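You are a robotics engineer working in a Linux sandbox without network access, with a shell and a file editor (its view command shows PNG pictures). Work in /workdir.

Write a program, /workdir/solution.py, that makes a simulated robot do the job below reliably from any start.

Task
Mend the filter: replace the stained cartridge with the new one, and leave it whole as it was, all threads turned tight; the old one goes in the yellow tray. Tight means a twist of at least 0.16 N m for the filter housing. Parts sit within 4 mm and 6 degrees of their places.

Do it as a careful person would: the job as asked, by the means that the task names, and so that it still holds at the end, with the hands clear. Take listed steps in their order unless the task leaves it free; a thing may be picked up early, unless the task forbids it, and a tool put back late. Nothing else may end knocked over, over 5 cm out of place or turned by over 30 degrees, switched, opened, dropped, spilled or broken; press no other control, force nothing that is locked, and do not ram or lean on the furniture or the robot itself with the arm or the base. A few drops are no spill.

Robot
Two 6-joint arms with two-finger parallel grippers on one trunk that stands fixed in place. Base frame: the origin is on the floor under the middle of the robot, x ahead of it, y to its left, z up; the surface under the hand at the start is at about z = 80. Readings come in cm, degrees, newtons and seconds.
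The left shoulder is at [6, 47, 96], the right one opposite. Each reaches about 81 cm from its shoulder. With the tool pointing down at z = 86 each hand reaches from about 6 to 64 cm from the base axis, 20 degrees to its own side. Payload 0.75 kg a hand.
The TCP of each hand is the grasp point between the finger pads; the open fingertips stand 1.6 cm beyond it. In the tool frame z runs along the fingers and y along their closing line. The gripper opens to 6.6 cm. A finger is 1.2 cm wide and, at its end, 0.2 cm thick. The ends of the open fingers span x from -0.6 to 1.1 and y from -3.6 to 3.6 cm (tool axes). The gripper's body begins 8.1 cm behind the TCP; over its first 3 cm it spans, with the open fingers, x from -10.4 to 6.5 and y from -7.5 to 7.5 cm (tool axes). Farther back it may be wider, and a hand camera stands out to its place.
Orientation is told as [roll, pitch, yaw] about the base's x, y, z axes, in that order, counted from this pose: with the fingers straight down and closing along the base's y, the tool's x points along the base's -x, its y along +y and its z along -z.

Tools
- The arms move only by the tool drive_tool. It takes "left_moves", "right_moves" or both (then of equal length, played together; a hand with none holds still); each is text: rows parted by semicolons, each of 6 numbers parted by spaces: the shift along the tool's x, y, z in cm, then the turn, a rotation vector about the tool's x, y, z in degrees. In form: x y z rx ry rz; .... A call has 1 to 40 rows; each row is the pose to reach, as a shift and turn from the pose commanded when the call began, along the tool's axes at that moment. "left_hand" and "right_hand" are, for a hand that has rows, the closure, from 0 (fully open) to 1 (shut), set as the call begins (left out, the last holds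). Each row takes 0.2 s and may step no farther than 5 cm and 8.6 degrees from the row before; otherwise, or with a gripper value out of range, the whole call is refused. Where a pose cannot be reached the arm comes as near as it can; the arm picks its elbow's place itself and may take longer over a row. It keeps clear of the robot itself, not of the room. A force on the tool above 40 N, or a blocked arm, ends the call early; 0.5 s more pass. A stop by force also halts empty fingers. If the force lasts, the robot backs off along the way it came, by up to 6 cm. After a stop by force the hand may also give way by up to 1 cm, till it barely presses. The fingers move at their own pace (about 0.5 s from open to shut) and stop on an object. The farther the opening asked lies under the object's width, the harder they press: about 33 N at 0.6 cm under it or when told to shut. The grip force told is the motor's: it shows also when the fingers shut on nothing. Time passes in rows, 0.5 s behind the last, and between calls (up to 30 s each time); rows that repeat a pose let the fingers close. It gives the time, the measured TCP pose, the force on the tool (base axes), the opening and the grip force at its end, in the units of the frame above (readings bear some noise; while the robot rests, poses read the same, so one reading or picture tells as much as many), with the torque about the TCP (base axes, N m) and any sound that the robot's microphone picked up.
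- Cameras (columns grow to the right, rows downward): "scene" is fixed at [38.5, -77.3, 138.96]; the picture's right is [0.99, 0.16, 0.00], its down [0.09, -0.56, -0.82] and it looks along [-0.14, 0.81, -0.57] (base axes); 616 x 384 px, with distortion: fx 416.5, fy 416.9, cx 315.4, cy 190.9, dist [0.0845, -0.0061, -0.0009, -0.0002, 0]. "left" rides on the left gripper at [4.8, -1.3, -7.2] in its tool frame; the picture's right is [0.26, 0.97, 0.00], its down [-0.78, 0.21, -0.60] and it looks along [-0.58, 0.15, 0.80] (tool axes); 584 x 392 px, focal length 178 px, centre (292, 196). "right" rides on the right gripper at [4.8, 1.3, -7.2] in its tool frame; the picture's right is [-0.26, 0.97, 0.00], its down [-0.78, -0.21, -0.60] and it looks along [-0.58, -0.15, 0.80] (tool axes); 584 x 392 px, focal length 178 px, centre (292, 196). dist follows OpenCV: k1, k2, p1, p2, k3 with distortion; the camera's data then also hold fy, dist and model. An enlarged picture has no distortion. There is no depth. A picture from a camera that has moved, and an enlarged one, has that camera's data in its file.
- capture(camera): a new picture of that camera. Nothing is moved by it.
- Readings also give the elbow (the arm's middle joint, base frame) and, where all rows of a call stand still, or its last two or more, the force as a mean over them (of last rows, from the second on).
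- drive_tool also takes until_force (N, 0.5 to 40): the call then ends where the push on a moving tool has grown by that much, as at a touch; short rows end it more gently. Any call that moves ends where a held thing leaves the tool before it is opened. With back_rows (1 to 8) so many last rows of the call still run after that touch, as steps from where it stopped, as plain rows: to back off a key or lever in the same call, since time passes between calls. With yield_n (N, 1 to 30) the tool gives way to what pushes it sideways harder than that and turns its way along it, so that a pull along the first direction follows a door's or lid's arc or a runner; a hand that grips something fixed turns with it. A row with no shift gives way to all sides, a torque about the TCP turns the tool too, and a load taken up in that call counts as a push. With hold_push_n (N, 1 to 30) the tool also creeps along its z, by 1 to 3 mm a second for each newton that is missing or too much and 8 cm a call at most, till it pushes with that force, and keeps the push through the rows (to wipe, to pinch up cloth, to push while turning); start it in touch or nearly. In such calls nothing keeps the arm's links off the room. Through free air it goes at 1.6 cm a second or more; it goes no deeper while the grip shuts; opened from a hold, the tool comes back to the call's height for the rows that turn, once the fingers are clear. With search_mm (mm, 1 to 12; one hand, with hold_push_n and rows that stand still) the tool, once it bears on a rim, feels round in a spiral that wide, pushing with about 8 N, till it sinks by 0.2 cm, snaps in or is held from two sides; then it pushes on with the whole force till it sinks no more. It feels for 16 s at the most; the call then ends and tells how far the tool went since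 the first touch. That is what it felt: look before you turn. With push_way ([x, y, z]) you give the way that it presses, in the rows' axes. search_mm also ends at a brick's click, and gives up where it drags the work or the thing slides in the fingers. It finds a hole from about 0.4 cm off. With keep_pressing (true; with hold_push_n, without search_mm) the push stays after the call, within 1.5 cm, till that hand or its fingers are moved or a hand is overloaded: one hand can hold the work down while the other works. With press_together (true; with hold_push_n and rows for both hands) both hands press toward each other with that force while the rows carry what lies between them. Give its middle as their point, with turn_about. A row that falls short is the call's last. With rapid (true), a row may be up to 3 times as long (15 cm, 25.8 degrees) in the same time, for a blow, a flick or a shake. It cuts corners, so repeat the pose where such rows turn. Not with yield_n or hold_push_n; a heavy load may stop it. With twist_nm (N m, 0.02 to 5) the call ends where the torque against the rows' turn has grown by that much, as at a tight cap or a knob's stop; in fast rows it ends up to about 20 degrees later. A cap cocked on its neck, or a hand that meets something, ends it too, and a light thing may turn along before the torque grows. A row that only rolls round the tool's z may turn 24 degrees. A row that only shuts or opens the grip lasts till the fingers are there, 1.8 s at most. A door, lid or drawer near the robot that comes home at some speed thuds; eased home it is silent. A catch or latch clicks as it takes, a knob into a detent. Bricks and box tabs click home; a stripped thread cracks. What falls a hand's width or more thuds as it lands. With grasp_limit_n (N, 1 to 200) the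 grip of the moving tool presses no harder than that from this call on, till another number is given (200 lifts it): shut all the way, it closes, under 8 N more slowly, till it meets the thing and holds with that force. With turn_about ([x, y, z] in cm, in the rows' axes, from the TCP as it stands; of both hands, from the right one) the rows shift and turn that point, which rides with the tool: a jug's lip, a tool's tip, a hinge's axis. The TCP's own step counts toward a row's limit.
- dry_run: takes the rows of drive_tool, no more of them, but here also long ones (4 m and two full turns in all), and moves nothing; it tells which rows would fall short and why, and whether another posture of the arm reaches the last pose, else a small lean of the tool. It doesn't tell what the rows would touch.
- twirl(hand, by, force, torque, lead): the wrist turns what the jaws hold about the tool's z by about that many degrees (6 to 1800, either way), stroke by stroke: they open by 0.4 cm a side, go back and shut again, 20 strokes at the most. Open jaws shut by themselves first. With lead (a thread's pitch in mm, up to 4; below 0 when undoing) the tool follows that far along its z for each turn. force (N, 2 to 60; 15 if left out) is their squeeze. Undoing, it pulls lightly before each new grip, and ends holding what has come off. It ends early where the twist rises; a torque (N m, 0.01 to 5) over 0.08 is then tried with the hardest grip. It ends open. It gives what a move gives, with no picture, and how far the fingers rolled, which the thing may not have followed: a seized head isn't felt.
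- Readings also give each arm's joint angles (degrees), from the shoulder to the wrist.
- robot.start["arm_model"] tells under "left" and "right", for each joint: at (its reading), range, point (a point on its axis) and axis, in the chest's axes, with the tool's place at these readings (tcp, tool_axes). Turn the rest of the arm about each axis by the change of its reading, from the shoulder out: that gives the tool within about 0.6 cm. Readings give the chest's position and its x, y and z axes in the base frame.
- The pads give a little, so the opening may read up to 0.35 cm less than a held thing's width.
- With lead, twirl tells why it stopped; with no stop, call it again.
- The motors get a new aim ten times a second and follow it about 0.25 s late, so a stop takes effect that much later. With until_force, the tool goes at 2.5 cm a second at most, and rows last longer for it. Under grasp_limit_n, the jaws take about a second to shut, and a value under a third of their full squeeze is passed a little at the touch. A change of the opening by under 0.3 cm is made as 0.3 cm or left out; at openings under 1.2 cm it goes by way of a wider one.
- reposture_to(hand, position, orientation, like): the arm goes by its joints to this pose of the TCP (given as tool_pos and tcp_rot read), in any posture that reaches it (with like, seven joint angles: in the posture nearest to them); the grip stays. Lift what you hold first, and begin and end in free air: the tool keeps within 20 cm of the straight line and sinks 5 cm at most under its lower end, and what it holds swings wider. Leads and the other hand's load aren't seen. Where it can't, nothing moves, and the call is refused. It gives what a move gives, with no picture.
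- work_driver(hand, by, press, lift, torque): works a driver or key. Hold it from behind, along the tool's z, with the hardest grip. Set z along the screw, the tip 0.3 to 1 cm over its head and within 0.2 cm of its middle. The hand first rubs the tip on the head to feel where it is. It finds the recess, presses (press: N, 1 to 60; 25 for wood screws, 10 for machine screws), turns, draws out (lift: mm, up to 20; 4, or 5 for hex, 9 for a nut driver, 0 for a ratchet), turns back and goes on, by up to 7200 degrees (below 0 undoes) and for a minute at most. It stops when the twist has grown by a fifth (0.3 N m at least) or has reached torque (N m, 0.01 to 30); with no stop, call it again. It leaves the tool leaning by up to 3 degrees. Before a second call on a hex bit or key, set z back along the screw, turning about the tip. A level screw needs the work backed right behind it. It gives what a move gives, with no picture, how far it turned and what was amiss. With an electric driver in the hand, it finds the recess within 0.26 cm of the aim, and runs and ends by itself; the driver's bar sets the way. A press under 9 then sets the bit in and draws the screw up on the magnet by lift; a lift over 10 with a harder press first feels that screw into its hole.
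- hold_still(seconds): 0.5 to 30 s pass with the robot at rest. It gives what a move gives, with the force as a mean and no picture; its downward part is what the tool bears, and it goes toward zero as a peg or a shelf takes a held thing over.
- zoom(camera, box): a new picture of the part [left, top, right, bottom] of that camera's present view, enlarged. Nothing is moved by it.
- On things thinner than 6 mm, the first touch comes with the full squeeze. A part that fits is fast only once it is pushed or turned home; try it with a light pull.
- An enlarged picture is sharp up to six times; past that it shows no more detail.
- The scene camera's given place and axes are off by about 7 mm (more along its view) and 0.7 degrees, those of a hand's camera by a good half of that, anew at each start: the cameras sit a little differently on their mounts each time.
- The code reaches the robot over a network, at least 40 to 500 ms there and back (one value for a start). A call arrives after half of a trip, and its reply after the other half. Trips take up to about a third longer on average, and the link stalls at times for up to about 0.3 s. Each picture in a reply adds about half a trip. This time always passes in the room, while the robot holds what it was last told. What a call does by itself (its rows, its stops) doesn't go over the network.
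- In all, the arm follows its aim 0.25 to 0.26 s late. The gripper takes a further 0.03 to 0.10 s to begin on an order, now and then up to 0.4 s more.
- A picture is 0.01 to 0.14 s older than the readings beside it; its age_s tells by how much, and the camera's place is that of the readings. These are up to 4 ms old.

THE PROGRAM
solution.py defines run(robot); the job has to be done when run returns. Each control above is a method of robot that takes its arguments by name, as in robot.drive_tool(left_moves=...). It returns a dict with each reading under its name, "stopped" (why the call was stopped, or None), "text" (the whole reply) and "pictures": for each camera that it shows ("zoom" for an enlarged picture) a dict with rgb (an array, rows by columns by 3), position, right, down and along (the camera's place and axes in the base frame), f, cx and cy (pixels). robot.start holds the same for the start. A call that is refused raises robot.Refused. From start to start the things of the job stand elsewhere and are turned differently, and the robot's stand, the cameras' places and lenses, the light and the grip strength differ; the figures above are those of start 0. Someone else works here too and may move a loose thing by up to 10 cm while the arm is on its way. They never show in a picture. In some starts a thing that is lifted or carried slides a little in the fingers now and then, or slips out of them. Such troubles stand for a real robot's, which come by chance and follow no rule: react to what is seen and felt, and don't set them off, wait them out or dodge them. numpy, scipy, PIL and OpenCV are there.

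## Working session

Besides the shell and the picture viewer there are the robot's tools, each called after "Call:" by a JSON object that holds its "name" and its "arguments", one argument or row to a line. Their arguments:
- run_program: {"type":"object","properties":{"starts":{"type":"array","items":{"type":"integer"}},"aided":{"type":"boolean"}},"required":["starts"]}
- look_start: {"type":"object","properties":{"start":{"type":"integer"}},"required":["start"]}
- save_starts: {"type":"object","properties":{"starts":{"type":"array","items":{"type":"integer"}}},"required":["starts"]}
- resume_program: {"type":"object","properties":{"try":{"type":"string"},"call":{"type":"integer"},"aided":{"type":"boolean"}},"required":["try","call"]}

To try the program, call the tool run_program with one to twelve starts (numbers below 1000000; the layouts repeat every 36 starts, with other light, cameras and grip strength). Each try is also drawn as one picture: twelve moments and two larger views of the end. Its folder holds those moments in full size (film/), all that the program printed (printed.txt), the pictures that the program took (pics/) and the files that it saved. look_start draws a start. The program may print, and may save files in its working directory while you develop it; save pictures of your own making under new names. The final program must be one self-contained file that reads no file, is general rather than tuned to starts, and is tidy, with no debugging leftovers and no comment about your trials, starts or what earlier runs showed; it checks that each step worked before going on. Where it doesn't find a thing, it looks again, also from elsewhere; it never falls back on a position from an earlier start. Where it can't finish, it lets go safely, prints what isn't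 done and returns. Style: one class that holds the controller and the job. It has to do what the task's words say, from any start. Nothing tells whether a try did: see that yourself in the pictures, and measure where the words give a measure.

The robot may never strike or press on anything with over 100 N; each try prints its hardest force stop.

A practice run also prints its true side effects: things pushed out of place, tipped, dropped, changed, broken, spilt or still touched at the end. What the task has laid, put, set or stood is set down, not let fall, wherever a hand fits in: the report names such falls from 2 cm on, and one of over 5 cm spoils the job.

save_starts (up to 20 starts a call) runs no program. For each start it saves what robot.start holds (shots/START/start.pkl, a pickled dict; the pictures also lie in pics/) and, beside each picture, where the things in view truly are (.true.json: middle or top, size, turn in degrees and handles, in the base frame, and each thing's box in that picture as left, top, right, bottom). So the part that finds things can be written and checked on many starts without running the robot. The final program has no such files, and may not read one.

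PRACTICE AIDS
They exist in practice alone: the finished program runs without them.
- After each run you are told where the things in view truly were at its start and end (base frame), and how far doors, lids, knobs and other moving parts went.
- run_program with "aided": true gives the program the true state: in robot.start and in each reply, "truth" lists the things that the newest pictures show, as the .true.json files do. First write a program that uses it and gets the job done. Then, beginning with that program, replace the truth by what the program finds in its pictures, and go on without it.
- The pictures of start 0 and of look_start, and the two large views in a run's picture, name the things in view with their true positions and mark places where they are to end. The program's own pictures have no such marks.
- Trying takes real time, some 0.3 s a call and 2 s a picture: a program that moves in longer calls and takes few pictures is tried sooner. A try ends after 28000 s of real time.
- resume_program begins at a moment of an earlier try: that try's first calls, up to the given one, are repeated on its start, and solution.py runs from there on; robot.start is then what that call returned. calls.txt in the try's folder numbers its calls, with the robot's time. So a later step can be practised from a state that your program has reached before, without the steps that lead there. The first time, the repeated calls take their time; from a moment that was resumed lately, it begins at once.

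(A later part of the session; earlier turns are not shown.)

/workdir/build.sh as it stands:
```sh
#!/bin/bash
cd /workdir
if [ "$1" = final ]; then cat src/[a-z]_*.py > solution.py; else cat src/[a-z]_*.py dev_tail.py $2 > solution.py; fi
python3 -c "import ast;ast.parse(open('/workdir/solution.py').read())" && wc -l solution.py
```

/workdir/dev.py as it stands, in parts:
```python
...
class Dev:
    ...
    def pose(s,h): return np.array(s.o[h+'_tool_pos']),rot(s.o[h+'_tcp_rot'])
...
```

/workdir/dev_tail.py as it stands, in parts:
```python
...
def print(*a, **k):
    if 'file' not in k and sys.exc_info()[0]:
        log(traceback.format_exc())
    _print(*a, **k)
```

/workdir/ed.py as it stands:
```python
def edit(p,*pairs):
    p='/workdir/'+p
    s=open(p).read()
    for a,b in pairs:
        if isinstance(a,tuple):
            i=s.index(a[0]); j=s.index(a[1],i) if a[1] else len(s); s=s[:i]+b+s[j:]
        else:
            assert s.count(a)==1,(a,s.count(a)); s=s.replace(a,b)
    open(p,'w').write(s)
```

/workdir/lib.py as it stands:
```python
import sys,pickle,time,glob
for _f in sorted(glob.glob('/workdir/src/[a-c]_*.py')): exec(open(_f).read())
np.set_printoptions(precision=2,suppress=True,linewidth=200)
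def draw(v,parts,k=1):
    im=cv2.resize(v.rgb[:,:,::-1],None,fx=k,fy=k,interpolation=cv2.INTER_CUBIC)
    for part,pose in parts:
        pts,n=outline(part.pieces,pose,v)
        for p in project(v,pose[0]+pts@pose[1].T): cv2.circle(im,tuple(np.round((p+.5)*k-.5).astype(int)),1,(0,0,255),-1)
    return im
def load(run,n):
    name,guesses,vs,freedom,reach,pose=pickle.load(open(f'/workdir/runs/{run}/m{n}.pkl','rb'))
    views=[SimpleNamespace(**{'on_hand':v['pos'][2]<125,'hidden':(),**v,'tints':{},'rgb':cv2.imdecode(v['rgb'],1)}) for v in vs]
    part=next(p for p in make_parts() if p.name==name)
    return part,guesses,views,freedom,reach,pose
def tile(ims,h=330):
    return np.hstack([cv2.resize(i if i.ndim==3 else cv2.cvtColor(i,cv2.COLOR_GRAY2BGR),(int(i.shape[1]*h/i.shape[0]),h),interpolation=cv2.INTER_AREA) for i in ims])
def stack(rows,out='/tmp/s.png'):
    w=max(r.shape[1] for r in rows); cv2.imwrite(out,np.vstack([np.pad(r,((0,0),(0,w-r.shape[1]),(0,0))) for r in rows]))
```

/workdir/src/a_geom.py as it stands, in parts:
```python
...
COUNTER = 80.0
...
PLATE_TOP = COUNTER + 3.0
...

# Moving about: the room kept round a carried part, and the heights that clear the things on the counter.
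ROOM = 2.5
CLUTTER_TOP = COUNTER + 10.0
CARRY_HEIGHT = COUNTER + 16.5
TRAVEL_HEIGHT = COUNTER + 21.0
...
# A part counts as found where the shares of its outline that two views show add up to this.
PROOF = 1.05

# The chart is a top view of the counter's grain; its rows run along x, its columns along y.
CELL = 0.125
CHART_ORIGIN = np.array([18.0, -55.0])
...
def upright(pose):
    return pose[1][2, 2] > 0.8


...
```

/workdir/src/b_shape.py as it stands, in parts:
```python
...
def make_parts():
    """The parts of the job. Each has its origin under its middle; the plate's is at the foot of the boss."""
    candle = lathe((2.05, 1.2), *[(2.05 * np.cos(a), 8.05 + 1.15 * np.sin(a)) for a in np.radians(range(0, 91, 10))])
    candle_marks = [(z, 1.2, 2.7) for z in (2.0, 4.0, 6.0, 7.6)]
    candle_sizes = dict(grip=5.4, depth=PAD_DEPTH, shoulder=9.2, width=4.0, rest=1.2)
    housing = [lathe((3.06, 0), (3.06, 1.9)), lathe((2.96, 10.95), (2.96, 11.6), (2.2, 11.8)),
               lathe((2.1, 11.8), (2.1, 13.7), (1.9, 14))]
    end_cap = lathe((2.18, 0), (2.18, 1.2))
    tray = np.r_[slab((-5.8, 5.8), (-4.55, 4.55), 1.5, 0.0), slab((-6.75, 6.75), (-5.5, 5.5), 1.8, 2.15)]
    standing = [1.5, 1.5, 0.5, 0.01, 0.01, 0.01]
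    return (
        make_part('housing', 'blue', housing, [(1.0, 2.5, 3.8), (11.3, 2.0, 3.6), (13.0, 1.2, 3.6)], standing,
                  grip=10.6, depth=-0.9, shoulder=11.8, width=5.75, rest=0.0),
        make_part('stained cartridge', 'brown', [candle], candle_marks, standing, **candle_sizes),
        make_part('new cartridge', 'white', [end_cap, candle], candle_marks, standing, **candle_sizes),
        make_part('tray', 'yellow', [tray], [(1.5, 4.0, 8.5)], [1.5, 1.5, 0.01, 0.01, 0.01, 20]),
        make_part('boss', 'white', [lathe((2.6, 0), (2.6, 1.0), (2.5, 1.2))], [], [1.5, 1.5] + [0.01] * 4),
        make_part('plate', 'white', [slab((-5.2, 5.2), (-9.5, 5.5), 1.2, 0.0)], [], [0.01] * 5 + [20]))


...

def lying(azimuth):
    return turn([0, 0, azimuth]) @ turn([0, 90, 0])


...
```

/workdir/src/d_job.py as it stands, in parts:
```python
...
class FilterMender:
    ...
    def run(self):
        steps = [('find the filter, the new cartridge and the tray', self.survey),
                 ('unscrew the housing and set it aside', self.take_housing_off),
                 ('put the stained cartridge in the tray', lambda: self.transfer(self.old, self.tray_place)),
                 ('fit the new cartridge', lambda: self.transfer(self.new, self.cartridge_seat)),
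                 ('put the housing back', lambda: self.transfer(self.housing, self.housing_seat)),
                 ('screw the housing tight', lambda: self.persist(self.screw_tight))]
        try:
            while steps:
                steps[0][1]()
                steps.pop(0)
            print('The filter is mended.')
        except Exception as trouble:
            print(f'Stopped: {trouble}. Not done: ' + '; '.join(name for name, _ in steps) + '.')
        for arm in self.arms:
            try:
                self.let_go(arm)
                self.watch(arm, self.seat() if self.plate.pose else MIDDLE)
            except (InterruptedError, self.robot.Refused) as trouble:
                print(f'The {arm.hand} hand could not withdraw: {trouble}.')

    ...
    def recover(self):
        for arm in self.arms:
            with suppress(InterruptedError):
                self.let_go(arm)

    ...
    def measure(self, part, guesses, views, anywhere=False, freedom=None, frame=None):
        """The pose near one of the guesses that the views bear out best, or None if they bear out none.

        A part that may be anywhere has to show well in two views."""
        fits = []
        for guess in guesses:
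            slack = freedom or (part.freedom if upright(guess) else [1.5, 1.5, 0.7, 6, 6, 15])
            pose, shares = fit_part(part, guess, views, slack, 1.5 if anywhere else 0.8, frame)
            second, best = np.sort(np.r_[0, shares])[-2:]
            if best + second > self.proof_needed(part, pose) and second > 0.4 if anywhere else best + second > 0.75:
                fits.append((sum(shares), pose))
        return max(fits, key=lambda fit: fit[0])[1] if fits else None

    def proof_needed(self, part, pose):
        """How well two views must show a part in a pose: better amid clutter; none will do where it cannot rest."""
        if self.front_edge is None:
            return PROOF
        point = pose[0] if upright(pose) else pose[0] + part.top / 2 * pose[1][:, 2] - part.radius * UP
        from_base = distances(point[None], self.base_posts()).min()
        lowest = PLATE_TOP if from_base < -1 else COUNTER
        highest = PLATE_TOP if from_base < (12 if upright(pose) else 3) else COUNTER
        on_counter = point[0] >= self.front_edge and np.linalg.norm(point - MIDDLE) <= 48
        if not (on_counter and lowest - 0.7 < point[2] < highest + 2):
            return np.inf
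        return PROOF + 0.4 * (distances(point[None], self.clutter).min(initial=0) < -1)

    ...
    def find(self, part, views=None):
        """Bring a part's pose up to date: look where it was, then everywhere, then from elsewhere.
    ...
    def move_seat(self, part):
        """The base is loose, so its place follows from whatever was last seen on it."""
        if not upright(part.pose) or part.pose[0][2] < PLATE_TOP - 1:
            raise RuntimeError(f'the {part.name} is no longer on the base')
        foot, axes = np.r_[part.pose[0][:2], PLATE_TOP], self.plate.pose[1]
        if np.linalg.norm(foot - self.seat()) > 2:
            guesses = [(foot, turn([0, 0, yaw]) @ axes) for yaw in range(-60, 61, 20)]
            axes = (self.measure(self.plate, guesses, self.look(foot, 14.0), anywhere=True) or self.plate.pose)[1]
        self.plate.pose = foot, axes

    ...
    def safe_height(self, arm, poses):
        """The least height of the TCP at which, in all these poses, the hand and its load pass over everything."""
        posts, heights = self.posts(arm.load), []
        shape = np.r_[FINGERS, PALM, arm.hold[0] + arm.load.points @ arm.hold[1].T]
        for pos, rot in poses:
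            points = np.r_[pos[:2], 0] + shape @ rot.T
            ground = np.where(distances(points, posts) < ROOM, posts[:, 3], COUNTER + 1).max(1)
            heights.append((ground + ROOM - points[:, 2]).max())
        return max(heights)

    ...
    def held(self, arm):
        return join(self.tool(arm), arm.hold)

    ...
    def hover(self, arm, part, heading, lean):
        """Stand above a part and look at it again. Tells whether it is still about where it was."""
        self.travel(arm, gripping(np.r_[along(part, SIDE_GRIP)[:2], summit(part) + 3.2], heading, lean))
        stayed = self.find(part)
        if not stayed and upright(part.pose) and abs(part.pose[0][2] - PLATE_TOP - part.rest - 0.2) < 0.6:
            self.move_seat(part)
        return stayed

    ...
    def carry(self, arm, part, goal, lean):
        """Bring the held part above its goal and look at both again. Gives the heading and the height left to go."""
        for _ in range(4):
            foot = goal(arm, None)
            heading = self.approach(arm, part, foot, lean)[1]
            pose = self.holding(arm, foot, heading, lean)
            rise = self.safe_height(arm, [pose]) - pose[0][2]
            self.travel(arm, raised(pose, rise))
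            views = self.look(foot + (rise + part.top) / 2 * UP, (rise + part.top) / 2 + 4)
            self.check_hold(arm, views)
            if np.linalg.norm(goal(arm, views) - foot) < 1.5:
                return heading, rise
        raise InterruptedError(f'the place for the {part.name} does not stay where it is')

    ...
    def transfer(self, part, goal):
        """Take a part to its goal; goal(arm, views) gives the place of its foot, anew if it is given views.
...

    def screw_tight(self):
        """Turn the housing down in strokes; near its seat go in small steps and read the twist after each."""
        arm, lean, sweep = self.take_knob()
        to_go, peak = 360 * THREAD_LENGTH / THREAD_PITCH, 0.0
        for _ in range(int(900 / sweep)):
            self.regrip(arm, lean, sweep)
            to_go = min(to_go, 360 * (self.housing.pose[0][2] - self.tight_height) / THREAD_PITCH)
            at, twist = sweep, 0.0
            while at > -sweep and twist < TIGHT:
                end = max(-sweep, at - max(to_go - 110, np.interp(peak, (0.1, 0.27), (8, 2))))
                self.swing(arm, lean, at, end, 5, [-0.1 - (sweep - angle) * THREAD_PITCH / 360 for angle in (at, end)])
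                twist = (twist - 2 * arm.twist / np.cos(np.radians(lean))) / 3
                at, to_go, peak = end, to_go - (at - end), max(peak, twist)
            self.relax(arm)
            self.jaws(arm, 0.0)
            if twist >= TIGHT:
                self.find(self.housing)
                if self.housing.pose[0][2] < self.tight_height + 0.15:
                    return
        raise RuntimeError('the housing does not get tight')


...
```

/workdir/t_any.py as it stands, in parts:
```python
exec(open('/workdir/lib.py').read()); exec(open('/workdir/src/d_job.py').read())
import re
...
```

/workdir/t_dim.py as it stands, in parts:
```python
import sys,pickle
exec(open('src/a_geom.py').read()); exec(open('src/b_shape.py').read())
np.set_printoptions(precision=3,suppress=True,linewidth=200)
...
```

Call:
{"name": "run_program", "arguments": {
  "starts": [19,6,13,30],
  "aided": true
}}

```text
start 19: the program ran to its end; ended at 895 s after 564 calls; force stops 0; side effects: none; picture: runs/036_start19/film.png
truly, at the start (base frame, cm): cartridge middle [42.3, 11.8, 84.6], turned -52.0 degrees; filter housing middle [36.5, 0.0, 90.0], turned -90.0 degrees; stained cartridge middle [36.5, 0.0, 88.8], turned -90.0 degrees; scrap top [35.0, -22.5, 80.4], turned -88.0 degrees; yellow tray middle [35.0, -22.5, 81.1], turned -88.0 degrees; water filter base middle [36.5, -3.8, 87.0], turned -90.0 degrees; dial middle [55.0, 9.0, 84.8], turned to 0.0 degrees (shut 0.0, open 355.0); kitchen timer middle [55.0, 9.0, 81.7], turned -100.0 degrees; ginger root middle [53.5, 17.0, 81.1], turned -10.0 degrees; rice cooker heat dial middle [59.3, -13.8, 85.2], turned to 210.0 degrees (shut 210.0, open 0.0); small sauce bowl middle [54.5, -2.0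, 82.5], turned -120.0 degrees; pepper mill's head middle [65.0, 5.0, 94.7], turned to 0.0 degrees (shut 0.0, open 360.0); mug middle [54.0, -31.0, 84.7], turned -120.0 degrees; small rice bowl middle [43.2, 39.0, 82.8], turned -100.0 degrees; pepper mill middle [65.0, 5.0, 86.1], turned -90.0 degrees; induction plate heat dial middle [56.4, 34.0, 83.7], turned to 210.0 degrees (shut 210.0, open 0.0)
truly, at the end (base frame, cm): cartridge middle [36.1, 0.0, 88.8], turned -136.0 degrees; filter housing middle [36.0, 0.1, 90.0], turned -150.0 degrees; stained cartridge middle [35.6, -22.4, 85.0], turned -135.0 degrees; scrap top [35.0, -22.5, 80.4], turned -88.0 degrees; yellow tray middle [35.0, -22.5, 81.1], turned -88.0 degrees; water filter base middle [36.2, -3.8, 87.0], turned -88.0 degrees; small rice bowl middle [43.2, 39.0, 82.8], turned -100.0 degrees; dial middle [55.0, 9.0, 84.8], turned to 0.0 degrees (shut 0.0, open 355.0); ginger root middle [53.5, 17.0, 81.1], turned -10.0 degrees; mug middle [54.0, -31.0, 84.7], turned -120.0 degrees; kitchen timer middle [55.0, 9.0, 81.7], turned -100.0 degrees; rice cooker heat dial middle [59.3, -13.8, 85.2], turned to 210.0 degrees (shut 210.0, open 0.0); small sauce bowl middle [54.5, -2.0, 82.5], turned -120.0 degrees; induction plate heat dial middle [56.4, 34.0, 83.7], turned to 210.0 degrees (shut 210.0, open 0.0); striped tea towel middle [36.1, -49.7, 80.1], its own corners [[24.8, -36.2, 80.1], [24.4, -62.0, 80.1], [46.6, -62.7, 80.3], [47.1, -36.9, 80.1]], 100% lying open; pepper mill's head middle [65.0, 5.0, 94.7], turned to 0.0 degrees (shut 0.0, open 360.0)
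truly, parts that move: dial turns from 0 (shut) to 355 (open) degrees: 0 at the start, 0 to 0 on the way, 0 at the end; rice cooker heat dial turns from 210 (shut) to 0 (open) degrees: 210 at the start, 210 to 210 on the way, 210 at the end; pepper mill's head turns from 0 (shut) to 360 (open) degrees: 0 at the start, 0 to 0 on the way, 0 at the end; induction plate heat dial turns from 210 (shut) to 0 (open) degrees: 210 at the start, 210 to 210 on the way, 210 at the end; kettle lid turns from 0 (shut) to 82 (open) degrees: -0 at the start, -0 to -0 on the way, -0 at the end; kettle switch turns from 0 (shut) to 14 (open) degrees: 0 at the start, 0 to 0 on the way, 0 at the end
The filter is mended.

start 6: the program ran to its end; ended at 1293 s after 894 calls; force stops 0; side effects: none; picture: runs/036_start6/film.png
truly, at the start (base frame, cm): cartridge middle [34.6, 16.0, 84.6], turned -60.0 degrees; filter housing middle [36.5, 0.0, 90.0], turned -90.0 degrees; stained cartridge middle [36.5, 0.0, 88.8], turned -90.0 degrees; scrap top [35.0, -22.5, 80.4], turned -88.0 degrees; water filter base middle [36.5, -3.8, 87.0], turned -90.0 degrees; yellow tray middle [35.0, -22.5, 81.1], turned -88.0 degrees; dial middle [55.0, 9.0, 84.8], turned to 0.0 degrees (shut 0.0, open 355.0); kitchen timer middle [55.0, 9.0, 81.7], turned -100.0 degrees; mug middle [54.0, -31.0, 84.7], turned -120.0 degrees; ginger root middle [53.5, 17.0, 81.1], turned -10.0 degrees; rice cooker heat dial middle [59.3, -13.8, 85.2], turned to 210.0 degrees (shut 210.0, open 0.0); small sauce bowl middle [54.5, -2.0, 82.5], turned -120.0 degrees; pepper mill's head middle [65.0, 5.0, 94.7], turned to 0.0 degrees (shut 0.0, open 360.0); small rice bowl middle [43.2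, 39.0, 82.8], turned -100.0 degrees; rice cooker lid middle [72.3, -15.2, 101.5], turned -96.0 degrees; pepper mill middle [65.0, 5.0, 86.1], turned -90.0 degrees
truly, at the end (base frame, cm): cartridge middle [33.9, -7.2, 87.6], turned -109.0 degrees; filter housing middle [37.6, 28.5, 87.0], turned 65.0 degrees; stained cartridge middle [35.0, -22.5, 85.0], turned -123.0 degrees; scrap top [35.0, -22.5, 80.4], turned -88.0 degrees; yellow tray middle [35.0, -22.5, 81.1], turned -88.0 degrees; water filter base middle [36.6, -3.9, 87.0], turned -90.0 degrees; dial middle [55.0, 9.0, 84.8], turned to 0.0 degrees (shut 0.0, open 355.0); ginger root middle [53.5, 17.0, 81.1], turned -10.0 degrees; striped tea towel middle [36.1, -49.7, 80.1], its own corners [[24.8, -36.2, 80.1], [24.4, -62.0, 80.1], [46.6, -62.7, 80.3], [47.1, -37.0, 80.1]], 100% lying open; kitchen timer middle [55.0, 9.0, 81.7], turned -100.0 degrees; mug middle [54.0, -31.0, 84.7], turned -120.0 degrees; small sauce bowl middle [54.5, -2.0, 82.5], turned -120.0 degrees; small rice bowl middle [43.2, 39.0, 82.8], turned -100.0 degrees; pepper mill's head middle [65.0, 5.0, 94.7], turned to 0.0 degrees (shut 0.0, open 360.0); rice cooker heat dial middle [59.3, -13.8, 85.2], turned to 210.0 degrees (shut 210.0, open 0.0); induction plate heat dial middle [56.4, 34.0, 83.7], turned to 210.0 degrees (shut 210.0, open 0.0)
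truly, parts that move: dial turns from 0 (shut) to 355 (open) degrees: 0 at the start, 0 to 0 on the way, 0 at the end; rice cooker heat dial turns from 210 (shut) to 0 (open) degrees: 210 at the start, 210 to 210 on the way, 210 at the end; pepper mill's head turns from 0 (shut) to 360 (open) degrees: 0 at the start, 0 to 0 on the way, 0 at the end; induction plate heat dial turns from 210 (shut) to 0 (open) degrees: 210 at the start, 210 to 210 on the way, 210 at the end; kettle switch turns from 0 (shut) to 14 (open) degrees: 0 at the start, 0 to 0 on the way, 0 at the end
Stopped: the new cartridge does not get to its place. Not done: fit the new cartridge; put the housing back; screw the housing tight.

start 13: the program ran to its end; ended at 922 s after 555 calls; force stops 0; side effects: none; picture: runs/036_start13/film.png
truly, at the start (base frame, cm): cartridge middle [36.9, 15.3, 84.6], turned -19.0 degrees; filter housing middle [41.5, -5.0, 90.0], turned -90.0 degrees; stained cartridge middle [41.5, -5.0, 88.8], turned -90.0 degrees; scrap top [40.0, -27.5, 80.4], turned -88.0 degrees; yellow tray middle [40.0, -27.5, 81.1], turned -88.0 degrees; water filter base middle [41.5, -8.8, 87.0], turned -90.0 degrees; mug middle [59.0, -36.0, 84.7], turned -120.0 degrees; rice cooker heat dial middle [64.3, -18.8, 85.2], turned to 210.0 degrees (shut 210.0, open 0.0); dial middle [60.0, 4.0, 84.8], turned to 0.0 degrees (shut 0.0, open 355.0); small sauce bowl middle [59.5, -7.0, 82.5], turned -120.0 degrees; kitchen timer middle [60.0, 4.0, 81.7], turned -100.0 degrees; ginger root middle [58.5, 12.0, 81.1], turned -10.0 degrees; striped tea towel middle [41.1, -54.7, 80.1], its own corners [[29.8, -41.2, 80.1], [29.4, -67.0, 80.1], [51.6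, -67.7, 80.3], [52.1, -41.9, 80.1]], 100% lying open; small rice bowl middle [48.2, 34.0, 82.8], turned -100.0 degrees; pepper mill's head middle [70.0, 0.0, 94.7], turned to 0.0 degrees (shut 0.0, open 360.0); rice cooker lid middle [77.3, -20.1, 101.5], turned -96.0 degrees
truly, at the end (base frame, cm): cartridge middle [41.5, -5.0, 88.8], turned 39.0 degrees; filter housing middle [41.4, -5.0, 90.0], turned 1.0 degrees; stained cartridge middle [40.0, -27.5, 85.0], turned -161.0 degrees; scrap top [40.0, -27.5, 80.4], turned -88.0 degrees; yellow tray middle [40.0, -27.5, 81.1], turned -88.0 degrees; water filter base middle [41.5, -8.8, 87.0], turned -90.0 degrees; small rice bowl middle [48.2, 34.0, 82.8], turned -100.0 degrees; dial middle [60.0, 4.0, 84.8], turned to 0.0 degrees (shut 0.0, open 355.0); ginger root middle [58.5, 12.0, 81.1], turned -10.0 degrees; kitchen timer middle [60.0, 4.0, 81.7], turned -100.0 degrees; mug middle [59.0, -36.0, 84.7], turned -120.0 degrees; small sauce bowl middle [59.5, -7.0, 82.5], turned -120.0 degrees; induction plate heat dial middle [61.4, 29.0, 83.7], turned to 210.0 degrees (shut 210.0, open 0.0); rice cooker heat dial middle [64.3, -18.8, 85.2], turned to 210.0 degrees (shut 210.0, open 0.0); pepper mill's head middle [70.0, 0.0, 94.7], turned to 0.0 degrees (shut 0.0, open 360.0); striped tea towel middle [41.1, -54.7, 80.1], its own corners [[29.8, -41.2, 80.1], [29.4, -67.0, 80.1], [51.6, -67.7, 80.3], [52.1, -41.9, 80.1]], 100% lying open
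truly, parts that move: rice cooker heat dial turns from 210 (shut) to 0 (open) degrees: 210 at the start, 210 to 210 on the way, 210 at the end; dial turns from 0 (shut) to 355 (open) degrees: 0 at the start, 0 to 0 on the way, 0 at the end; pepper mill's head turns from 0 (shut) to 360 (open) degrees: 0 at the start, 0 to 0 on the way, 0 at the end; induction plate heat dial turns from 210 (shut) to 0 (open) degrees: 210 at the start, 210 to 210 on the way, 210 at the end; kettle lid turns from 0 (shut) to 82 (open) degrees: -0 at the start, -0 to -0 on the way, -0 at the end; kettle switch turns from 0 (shut) to 14 (open) degrees: 0 at the start, 0 to 0 on the way, 0 at the end
The filter is mended.

start 30: the program ran to its end; ended at 685 s after 474 calls; force stops 0; side effects: none; picture: runs/036_start30/film.png
truly, at the start (base frame, cm): cartridge middle [44.1, 25.7, 84.6], turned -103.0 degrees; filter housing middle [46.5, 10.0, 90.0], turned -90.0 degrees; stained cartridge middle [46.5, 10.0, 88.8], turned -90.0 degrees; scrap top [45.0, -12.5, 80.4], turned -88.0 degrees; water filter base middle [46.5, 6.2, 87.0], turned -90.0 degrees; yellow tray middle [45.0, -12.5, 81.1], turned -88.0 degrees; dial middle [65.0, 19.0, 84.8], turned to 0.0 degrees (shut 0.0, open 355.0); kitchen timer middle [65.0, 19.0, 81.7], turned -100.0 degrees; small sauce bowl middle [64.5, 8.0, 82.5], turned -120.0 degrees; ginger root middle [63.5, 27.0, 81.1], turned -10.0 degrees
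truly, at the end (base frame, cm): cartridge middle [43.2, 22.7, 82.1], turned 71.0 degrees; filter housing middle [49.0, 38.2, 87.0], turned 29.0 degrees; stained cartridge middle [45.0, -12.5, 85.0], turned -55.0 degrees; scrap top [45.0, -12.5, 80.4], turned -88.0 degrees; yellow tray middle [45.0, -12.5, 81.1], turned -88.0 degrees; water filter base middle [46.5, 6.2, 87.0], turned -90.0 degrees; mug middle [64.0, -21.0, 84.7], turned -120.0 degrees; dial middle [65.0, 19.0, 84.8], turned to 0.0 degrees (shut 0.0, open 355.0); small rice bowl middle [53.2, 49.0, 82.8], turned -100.0 degrees; ginger root middle [63.5, 27.0, 81.1], turned -10.0 degrees; striped tea towel middle [46.1, -39.7, 80.1], its own corners [[34.8, -26.2, 80.1], [34.4, -52.0, 80.1], [56.6, -52.7, 80.3], [57.1, -26.9, 80.1]], 100% lying open; rice cooker heat dial middle [69.3, -3.8, 85.2], turned to 210.0 degrees (shut 210.0, open 0.0); kitchen timer middle [65.0, 19.0, 81.7], turned -100.0 degrees; small sauce bowl middle [64.5, 8.0, 82.5], turned -120.0 degrees
truly, parts that move: dial turns from 0 (shut) to 355 (open) degrees: 0 at the start, 0 to 0 on the way, 0 at the end; induction plate heat dial turns from 210 (shut) to 0 (open) degrees: 210 at the start, 210 to 210 on the way, 210 at the end; pepper mill's head turns from 0 (shut) to 360 (open) degrees: 0 at the start, 0 to 0 on the way, 0 at the end; rice cooker heat dial turns from 210 (shut) to 0 (open) degrees: 210 at the start, 210 to 210 on the way, 210 at the end; kettle switch turns from 0 (shut) to 14 (open) degrees: 0 at the start, 0 to 0 on the way, 0 at the end
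Stopped: the new cartridge is no longer on the base. Not done: put the housing back; screw the housing tight.
```

```bash
cd /workdir; grep -n "==\| m[0-9]\|STOP\|FAILED\|!!" runs/036_start6/log.txt | sed -n '/fake new cart/,$p' | cut -c1-170 | head -40; echo; echo; grep -n "==\| m[0-9]\|STOP\|FAILED\|!!" runs/036_start30/log.txt | sed -n '/fake new cart/,$p' | cut -c1-170 | head -50
```

```text
161:== fake new cartridge [-7.31  3.48  0.  ]
162:[258 t440] == choose new cartridge left 10 [35.84 -0.02 84.2 ]
169:[267 t452] m35 new cartridge NONE [25.93 19.45 79.97] ax [0. 0.] [0.03 0.03 0.06] T [34.6, 16.0] z80.0 yaw-60.0 tilt0
172:[270 t452] m36 new cartridge OK [33.82 15.84 80.04] ax [-0. -0.] [0.93 0.99 0.65] T [34.6, 16.0] z80.0 yaw-60.0 tilt0
173:[270 t452] == choose new cartridge left 10 [35.84 -0.02 84.2 ]
178:[278 t470] m37 new cartridge OK [33.9  15.83 79.9 ] ax [ 0. -0.] [0.91 0.97 0.84] T [34.6, 16.0] z80.0 yaw-60.0 tilt0
184:[287 t483] m38 new cartridge OK [33.8  16.04 83.36] ax [ 0.04 -0.48] [0.49 0.9  0.69] T [34.6, 16.1] z83.3 yaw-60.0 tilt0
185:== fake base [-2.14 -6.3   0.  ]
189:[293 t492] m39 new cartridge OK [33.95 -6.18 88.06] ax [-0.08 -0.29] [0.   0.97 0.71] T [34.6, -6.1] z88.1 yaw-105.0 tilt0
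190:[293 t492] m40 boss OK [33.17 -7.01 83.  ] ax [-0. -0.] [0.4  0.43 0.2 ] T [36.5, -3.8] z80.0 yaw-90.0 tilt0
193:[302 t503] m41 new cartridge OK [33.33 -7.05 86.  ] ax [ 0.51 -1.03] [0.   0.92 0.55] T [34.0, -7.0] z86.0 yaw-104.0 tilt0
211:[326 t537] m42 new cartridge OK [33.33 -7.06 83.01] ax [-0. -0.] [0.5  1.   0.74] T [34.0, -7.0] z83.0 yaw-104.0 tilt0
212:[326 t537] == choose new cartridge right 0 [33.17 -7.01 84.2 ]
219:[336 t552] m43 new cartridge OK [32.87 -7.41 82.93] ax [0. 0.] [0.3  0.82 0.41] T [34.0, -7.0] z83.0 yaw-104.0 tilt0
225:[352 t577] m44 new cartridge OK [33.07 -6.83 88.29] ax [-0.05 -0.66] [0.57 0.98 0.75] T [33.7, -6.8] z88.3 yaw-105.0 tilt0
228:[356 t580] m45 new cartridge OK [33.2  -6.96 88.14] ax [0.02 0.21] [0.62 0.97 0.69] T [33.9, -6.9] z88.1 yaw-105.0 tilt1
229:[356 t580] m46 boss OK [33.13 -7.11 83.  ] ax [ 0. -0.] [0.43 0.14 0.59] T [36.5, -3.8] z80.0 yaw-90.0 tilt0
232:[361 t586] m47 new cartridge OK [33.36 -7.07 86.34] ax [-0.15  0.21] [0.65 0.98 0.83] T [34.0, -7.0] z86.3 yaw-105.0 tilt0
249:[384 t619] m48 new cartridge OK [33.37 -6.97 83.  ] ax [-0.  0.] [0.5  0.92 0.54] T [34.0, -6.9] z83.0 yaw-105.0 tilt0
250:[384 t619] == choose new cartridge right 0 [33.13 -7.11 84.2 ]
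252:[388 t622] m49 new cartridge OK [33.37 -6.97 82.91] ax [-0.  0.] [0.51 0.93 0.68] T [34.0, -6.9] z83.0 yaw-105.0 tilt0
258:[415 t661] m50 new cartridge OK [33.22 -7.23 88.22] ax [0.18 0.82] [0.51 0.95 0.73] T [33.8, -7.2] z88.3 yaw-105.0 tilt1
261:[419 t664] m51 new cartridge OK [33.2  -7.12 88.28] ax [-0.05  0.  ] [0.59 0.98 0.7 ] T [33.8, -7.1] z88.3 yaw-105.0 tilt0
262:[419 t664] m52 boss OK [33.14 -7.15 83.  ] ax [ 0. -0.] [0.46 0.15 0.69] T [36.5, -3.8] z80.0 yaw-90.0 tilt0
265:[424 t669] m53 new cartridge OK [33.27 -7.15 86.4 ] ax [-0.08  0.08] [0.65 0.98 0.87] T [33.9, -7.1] z86.4 yaw-105.0 tilt0
282:[444 t698] m54 new cartridge OK [33.32 -7.1  82.99] ax [-0. -0.] [0.71 0.94 0.43] T [34.0, -7.0] z83.0 yaw-105.0 tilt0
283:[444 t698] == choose new cartridge right 0 [33.14 -7.15 84.2 ]
286:[449 t702] m55 new cartridge OK [32.86 -7.41 82.98] ax [0. 0.] [0.31 0.76 0.47] T [34.0, -7.0] z83.0 yaw-105.0 tilt0
292:[460 t719] m56 new cartridge OK [32.94 -7.06 88.29] ax [ 0.11 -0.69] [0.76 1.   0.62] T [33.6, -7.0] z88.2 yaw-105.0 tilt0
295:[464 t722] m57 new cartridge OK [33.19 -7.11 88.2 ] ax [-0.15  0.47] [0.71 0.95 0.74] T [33.8, -7.0] z88.1 yaw-105.0 tilt1
296:[464 t722] m58 boss OK [33.15 -7.14 83.  ] ax [ 0. -0.] [0.5  0.11 0.63] T [36.5, -3.8] z80.0 yaw-90.0 tilt0
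299:[470 t729] m59 new cartridge OK [33.25 -7.3  86.44] ax [-0.32  0.62] [0.62 0.98 0.78] T [33.9, -7.2] z86.4 yaw-105.0 tilt1
317:[491 t760] m60 new cartridge OK [33.38 -6.87 82.99] ax [-0. -0.] [0.49 0.89 0.57] T [34.0, -6.8] z83.0 yaw-105.0 tilt0
318:[491 t760] == choose new cartridge right 0 [33.15 -7.14 84.2 ]
320:[495 t763] m61 new cartridge OK [33.4  -6.86 82.91] ax [-0.  0.] [0.51 0.95 0.67] T [34.0, -6.8] z83.0 yaw-105.0 tilt0
326:[520 t799] m62 new cartridge OK [33.33 -6.76 88.22] ax [0.02 0.18] [0.56 0.97 0.71] T [33.9, -6.7] z88.3 yaw-105.0 tilt0
329:[524 t802] m63 new cartridge OK [33.36 -7.23 88.25] ax [ 0.04 -0.25] [0.52 0.98 0.69] T [34.0, -7.2] z88.3 yaw-106.0 tilt0
330:[524 t802] m64 boss OK [33.16 -7.13 83.  ] ax [-0.  0.] [0.45 0.11 0.67] T [36.5, -3.8] z80.0 yaw-90.0 tilt0
333:[530 t808] m65 new cartridge OK [33.27 -7.06 86.43] ax [-0.21  0.02] [0.54 0.98 0.87] T [33.9, -7.0] z86.4 yaw-106.0 tilt0
350:[553 t841] m66 new cartridge OK [33.38 -7.03 82.98] ax [-0. -0.] [0.68 0.92 0.46] T [34.0, -7.0] z83.0 yaw-106.0 tilt0


169:== fake new cartridge [5.45 1.12 0.  ]
170:[259 t397] == choose new cartridge left 20 [45.97 10.41 84.2 ]
178:[270 t418] m37 new cartridge NONE [49.31 26.71 79.64] ax [ 0. -0.] [0.03 0.04 0.07] T [44.1, 25.7] z80.0 yaw-103.0 tilt0
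181:[273 t418] m38 new cartridge OK [43.36 26.02 80.02] ax [ 0. -0.] [0.92 0.79 0.63] T [44.1, 25.7] z80.0 yaw-103.0 tilt0
182:[273 t418] == choose new cartridge left 10 [45.97 10.41 84.2 ]
187:[281 t435] m39 new cartridge OK [43.36 26.05 79.97] ax [-0. -0.] [0.65 0.98 0.89] T [44.1, 25.7] z80.0 yaw-103.0 tilt0
193:[293 t451] m40 new cartridge OK [43.38 26.03 83.58] ax [ 0.05 -0.11] [0.29 0.87 0.77] T [44.1, 25.7] z83.6 yaw-103.0 tilt0
194:== fake base [ 5.37 -1.07  0.  ]
198:[301 t461] m41 new cartridge OK [51.33  9.4  88.16] ax [0.1  0.01] [0.18 0.93 0.88] T [51.9, 8.9] z88.2 yaw-129.0 tilt0
199:[301 t461] m42 boss NONE [51.22  9.74 83.  ] ax [-0. -0.] [0.06 0.18 0.16] T [46.5, 6.2] z80.0 yaw-90.0 tilt0
200:[304 t461] m43 boss NONE [51.12  9.2  83.  ] ax [-0.  0.] [0.04 0.05 0.09] T [46.5, 6.2] z80.0 yaw-90.0 tilt0
203:[307 t461] m44 boss OK [45.91 10.52 83.  ] ax [0. 0.] [0.9  0.82 0.65] T [46.5, 6.2] z80.0 yaw-90.0 tilt0
205:[310 t461] m45 plate OK [45.91 10.52 83.  ] ax [-0.  0.] [0.74 0.54 0.78] T [46.5, 6.2] z80.0 yaw-90.0 tilt0
210:[316 t474] m46 new cartridge OK [45.94 10.57 88.42] ax [-0.21  0.13] [0.53 0.84 0.83] T [46.5, 10.1] z88.4 yaw-131.0 tilt0
211:[316 t474] m47 boss OK [45.98 10.49 83.  ] ax [0. 0.] [0.8  1.   0.55] T [46.5, 6.2] z80.0 yaw-90.0 tilt0
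214:[322 t479] m48 new cartridge OK [46.05 10.61 86.36] ax [-0.12 -0.62] [0.54 0.79 0.75] T [46.6, 10.1] z86.3 yaw-131.0 tilt0
228:[346 t509] m49 new cartridge OK [45.95 10.39 84.18] ax [0. 0.] [0.57 0.69 0.76] T [46.6, 10.0] z84.2 yaw-129.0 tilt0
229:== fake housing [4.74 1.99 0.  ]
230:[346 t509] == choose housing left 15 [45.95 10.39 83.6 ]
235:[354 t522] m50 housing NONE [52.03 41.27 79.55] ax [0. 0.] [0.03 0.02 0.01] T [48.2, 38.1] z80.0 yaw29.0 tilt0
238:[357 t522] m51 housing OK [47.28 38.46 80.03] ax [-0.  0.] [0.82 0.97 0.8 ] T [48.2, 38.1] z80.0 yaw29.0 tilt0
239:[357 t522] == choose housing left 15 [45.95 10.39 83.6 ]
244:[365 t538] m52 housing OK [47.29 38.49 79.95] ax [-0.  0.] [0.94 0.8  0.96] T [48.2, 38.1] z80.0 yaw29.0 tilt0
250:[376 t552] m53 housing OK [47.5  38.44 83.7 ] ax [-0.53  0.24] [0.72 0.85 0.97] T [48.4, 38.1] z83.7 yaw28.0 tilt1
251:== fake base [-2.95 -1.49  0.  ]
256:[397 t580] m54 housing OK [44.3   8.63 93.34] ax [-4.87  4.24] [0.9  0.98 0.78] T [44.2, 8.8] z93.0 yaw-19.0 tilt6
257:[400 t580] m55 new cartridge NONE [42.58  7.53 83.79] ax [-0. -0.] [0.14 0.23 0.09] T [46.5, 9.6] z84.1 yaw-128.0 tilt5
260:[403 t580] m56 new cartridge NONE [42.58 10.55 83.81] ax [  1.54 -57.24] [0.37 0.41 0.38] T [46.5, 9.6] z84.1 yaw-128.0 tilt5
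263:[408 t589] m57 new cartridge NONE [42.68  7.94 83.95] ax [ 0. -0.] [0.07 0.12 0.08] T [46.5, 9.6] z84.1 yaw-129.0 tilt5
266:[411 t589] m58 new cartridge NONE [42.81  2.51 83.99] ax [-2.8  57.09] [0.4  0.4  0.38] T [46.5, 9.6] z84.1 yaw-129.0 tilt5
267:[414 t589] m59 new cartridge NONE [42.67  7.51 83.75] ax [-0. -0.] [0.09 0.24 0.09] T [46.5, 9.6] z84.1 yaw-129.0 tilt5
270:[417 t589] m60 new cartridge NONE [42.83  2.47 83.95] ax [-2.8  57.11] [0.42 0.4  0.36] T [46.5, 9.6] z84.1 yaw-129.0 tilt4
273:[422 t604] m61 new cartridge NONE [42.73  8.5  84.52] ax [ 0. -0.] [0.08 0.17 0.  ] T [46.5, 9.7] z84.1 yaw-129.0 tilt4
276:[425 t604] m62 new cartridge OK [76.71 13.13 82.84] ax [-53.19 -21.05] [0.17 0.44 0.65] T [46.5, 9.7] z84.1 yaw-129.0 tilt4
```

```bash
cd /workdir; sed -n 244,257p runs/036_start30/log.txt | cut -c1-200; sed -n '276,$p' runs/036_start30/log.txt | grep "==\| m[0-9]\|STOP\|!!" | cut -c1-170 | head -20; echo; grep -h "boss OK" runs/03[0-3]_*/log.txt | sed 's/.*\] \[\([0-9. ]*\)\] T.*/\1/' | python3 -c "
import sys,numpy as np
r=[sorted(map(float,l.split()))[::-1] for l in sys.stdin]
s=sorted((round(a[0]+a[1],2),a) for a in r); print(len(s)); print(s[:12])"; cat t_slide.py
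```

```text
[365 t538] m52 housing OK [47.29 38.49 79.95] ax [-0.  0.] [0.94 0.8  0.96] T [48.2, 38.1] z80.0 yaw29.0 tilt0
[368 t544]   go l [47.52 38.51 94.3 ] [ 3. 15.] n 3 err [ 0.06 -0.04  0.04] 0.22 F [1.1, 1.1, -1.2]
[369 t547]   go l [47.52 38.51 89.69] [ 3. 15.] n 1 err [-0.01  0.05 -0.23] 0.20 F [0.8, 0.2, 0.6]
[370 t548]   jaws 1.0 5.69 33.3 moved [ 0.02 -0.05  0.02] F [0.0, -0.4, 0.1] T [0.06, 0.05, 0.04]
[372 t550]     dr l [47.61 38.49 90.5 ] err [0.06 0.07 0.19] [ 0.04 -0.4   0.19] F [0.1, 0.5, -1.3] T [-0.02, -0.05, -0.04] w 5.69 tw 0.03
[375 t552]   fix l [ 0.04  0.01 -0.03] [-0.01 -0.03  0.03] sp 0.02
[376 t552] m53 housing OK [47.5  38.44 83.7 ] ax [-0.53  0.24] [0.72 0.85 0.97] T [48.4, 38.1] z83.7 yaw28.0 tilt1
== fake base [-2.95 -1.49  0.  ]
[377 t556]   go l [ 47.7   38.46 105.36] [ 3. 16.] n 1 err [ 0.08 -0.03  0.26] 0.51 F [1.3, -0.9, -1.3]
[394 t580]   go l [ 43.16   8.67 105.36] [-46.  15.] n 17 err [0.46 0.42 0.3 ] 1.03 F [1.9, 0.0, 8.2]
[396 t580]   fix l [-0.    0.05 -0.  ] [0.14 0.1  0.03] sp 0.03
[397 t580]   fix r [-0.05  0.06  0.06] [0.01 0.02 0.04] sp 0.02
[397 t580] m54 housing OK [44.3   8.63 93.34] ax [-4.87  4.24] [0.9  0.98 0.78] T [44.2, 8.8] z93.0 yaw-19.0 tilt6
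[400 t580] m55 new cartridge NONE [42.58  7.53 83.79] ax [-0. -0.] [0.14 0.23 0.09] T [46.5, 9.6] z84.1 yaw-128.0 tilt5
[425 t604] m62 new cartridge OK [76.71 13.13 82.84] ax [-53.19 -21.05] [0.17 0.44 0.65] T [46.5, 9.7] z84.1 yaw-129.0 tilt4

25
[(1.39, [1.0, 0.39, 0.38]), (1.41, [1.0, 0.41, 0.15]), (1.42, [1.0, 0.42, 0.37]), (1.45, [1.0, 0.45, 0.29]), (1.47, [1.0, 0.47, 0.07]), (1.54, [1.0, 0.54, 0.41]), (1.6, [1.0, 0.6, 0.41]), (1.62, [1.0, 0.62, 0.28]), (1.62, [1.0, 0.62, 0.5]), (1.64, [1.0, 0.64, 0.45]), (1.64, [1.0, 0.64, 0.45]), (1.65, [1.0, 0.65, 0.57])]
exec(open('/workdir/lib.py').read())
import re,os,sys
for run in sorted(glob.glob('runs/'+sys.argv[1]+'_start*')):
    out=[]; f=0
    for l in open(f'{run}/log.txt'):
        m=re.search(r'jaws 1.0 (\S+) (\S+)',l)
        if m: f=m[2]
        if 'left the tool' in l: out.append('OUT')
        m=re.search(r' m(\d+) ',l)
        if not m: continue
        name,guesses,vs,freedom,reach,pose=pickle.load(open(f'{run}/m{m[1]}.pkl','rb'))
        if len(guesses) in(3,6) and freedom and freedom[3]>1 and pose: out.append('%s%+.1f'%(name[0],pose[0][2]-guesses[0][0][2]))
    print(os.path.basename(run),f,' '.join(out))
```

```bash
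cd /workdir; for r in 031 032 033 035 036; do python3 t_slide.py $r; done 2>&1 | grep -E "OUT|-[1-9]\.|-0\.[5-9]" | cut -c1-200
```

```text
031_start14 30.8 h-0.0 h-0.0 h+0.0 s+0.2 s-0.7 s-0.1 n-0.0 n-0.1 n+0.0 h-0.0 h-0.2 h+0.1
031_start15 22.6 h-0.1 h+0.1 h-0.0 s+0.2 s+0.0 s-0.1 n+0.1 n+0.0 n-3.1 h+0.1 h-0.1 h-0.0
031_start17 22.1 h+0.0 h-0.0 h-0.0 s+0.2 s-0.1 s-0.0 n+0.0 n-0.0 n-3.3
031_start3 23.1 h-0.1 h+0.1 h-0.1 s-0.1 s+0.1 s-0.0 n+0.2 n-1.3 n+0.0 h-0.0 h-0.1 h+0.0
032_start15 22.1 h-0.1 h+0.0 h-0.0 s+0.1 s-0.1 s-0.0 n+0.1 n+0.0 n-0.0 h+0.1 h-0.5 h+0.0
032_start17 21.8 h+0.0 h-0.0 h+0.0 s+0.2 s-0.1 s+0.0 n-0.0 OUT n+0.0 n+0.0 n-0.0 h-0.0 h-2.4 h-0.0
032_start28 23.9 h-0.2 h-0.0 h+0.1 s+0.1 s-0.1 s-0.1 n+0.1 n+0.0 n-0.5 h-0.1 h+0.0 h+0.0
033_start120 32.7 h-2.8 h-0.1 h-0.1 s+0.4 s-0.2 s-0.5 n+0.1 OUT n-0.3 n+0.0 n-0.0 n+0.0 h+0.1 h-0.0 h+0.0
033_start34 32.9 h-0.1 h-0.7 h+0.0 s+0.1 s-0.1 s+0.0 n+0.0 n+0.0 n-0.0 h-0.0 h-0.4 h+0.0
033_start35 33.6 h-0.1 h-0.0 h+0.0 s+0.3 s-0.0 s+0.0 n+0.1 n+0.0 n-0.0 h-0.1 h-0.5 h-0.6
033_start54 25.1 h-1.9 h+0.0 h+0.0 s+0.1 s-0.1 s-0.0 n+0.1 n-0.0 n-0.0 h-0.1 h-0.7 h+0.0
033_start92 32.2 h-0.2 h-0.1 h-0.0 s+0.0 s-0.2 s+0.0 n-2.7 n+0.0 n-0.0 h-0.1 h+0.0 h-0.0
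036_start13 33.4 h+0.1 h+0.0 h+0.0 s+0.0 s-0.5 s-0.0 s+0.0 n-0.0 OUT n-0.0 n-0.0 n-0.0 n+0.0 h+0.1 h-0.1 h+0.0 h+0.0
036_start30 33.3 h-0.1 h-1.0 h-0.0 s+0.0 s-0.0 s-0.0 s+0.0 n+0.1 n+0.0 n-0.0 n-0.0 h+0.1 h-2.8
```

```bash
cd /workdir; cat > /tmp/e.py <<'E'
import sys; sys.path.insert(0,'/workdir')
from ed import edit
edit('src/a_geom.py',
("""# Moving about: the room kept round a carried part, and the heights that clear the things on the counter.
ROOM = 2.5
""","""# Moving about: the room kept round a carried part and under it, in case it slides, and the heights that clear things.
ROOM = 2.5
HEADROOM = 3.2
"""),
("CARRY_HEIGHT = COUNTER + 16.5","CARRY_HEIGHT = COUNTER + 17.0"),
("""PROOF = 1.05
""","""PROOF = 1.05
PROOF_IN_PLACE = 0.75
PROOF_OF_BOSS = 1.25  # the plate's round corners look much like it
"""))
edit('src/b_shape.py',("[], [1.5, 1.5] + [0.01] * 4),","[], [1.5, 1.5] + [0.01] * 4, rest=0.0),"),
("""def lying(azimuth):""",'''def on_seat(part):
    return upright(part.pose) and -0.5 < part.pose[0][2] - PLATE_TOP - part.rest < 1.2


def lying(azimuth):'''))
edit('src/d_job.py',
("('put the housing back', lambda: self.transfer(self.housing, self.housing_seat)),","('put the housing back', self.put_housing_back),"),
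("""            if best + second > self.proof_needed(part, pose) and second > 0.4 if anywhere else best + second > 0.75:
""","""            needed = self.proof_needed(part, pose) if anywhere else PROOF_IN_PLACE
            if best + second > max(needed, PROOF_OF_BOSS * (part is self.boss)) and (second > 0.4 or not anywhere):
"""),
(".min(initial=0) < -1)",".min(initial=0) < -0.5)"),
("""        if not upright(part.pose) or part.pose[0][2] < PLATE_TOP - 1:
""","""        if not on_seat(part):
"""),
("posts[:, 3], COUNTER + 1).max(1)","posts[:, 3], COUNTER + 0.5).max(1)"),
("(ground + ROOM - points","(ground + HEADROOM - points"),
("if not stayed and upright(part.pose) and abs(part.pose[0][2] - PLATE_TOP - part.rest - 0.2) < 0.6:","if not stayed and on_seat(part):"),
("""        for _ in range(4):
            foot = goal(arm, None)
""","""        for _ in range(6):
            foot = goal(arm, None)
"""),
("""            if np.linalg.norm(goal(arm, views) - foot) < 1.5:
""","""            high_enough = self.held(arm)[0][2] > foot[2] + rise - 1.3
            if high_enough and np.linalg.norm(goal(arm, views) - foot) < 1.5:
"""),
("""    def screw_tight(self):""",'''    def put_housing_back(self):
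        """If this goes wrong, set the housing down and see that the cartridge is seated before trying again."""
        for _ in range(2):
            with suppress(RuntimeError):
                return self.transfer(self.housing, self.housing_seat)
            self.recover()
            self.new.pose = None
            self.find(self.new)
            if not on_seat(self.new):
                self.transfer(self.new, self.cartridge_seat)
        return self.transfer(self.housing, self.housing_seat)

    def screw_tight(self):'''))
E
python3 /tmp/e.py; awk 'length>120{print FILENAME":"FNR": "$0}' src/*.py; ./build.sh dev x_moved.py
```

```text
1636 solution.py
```

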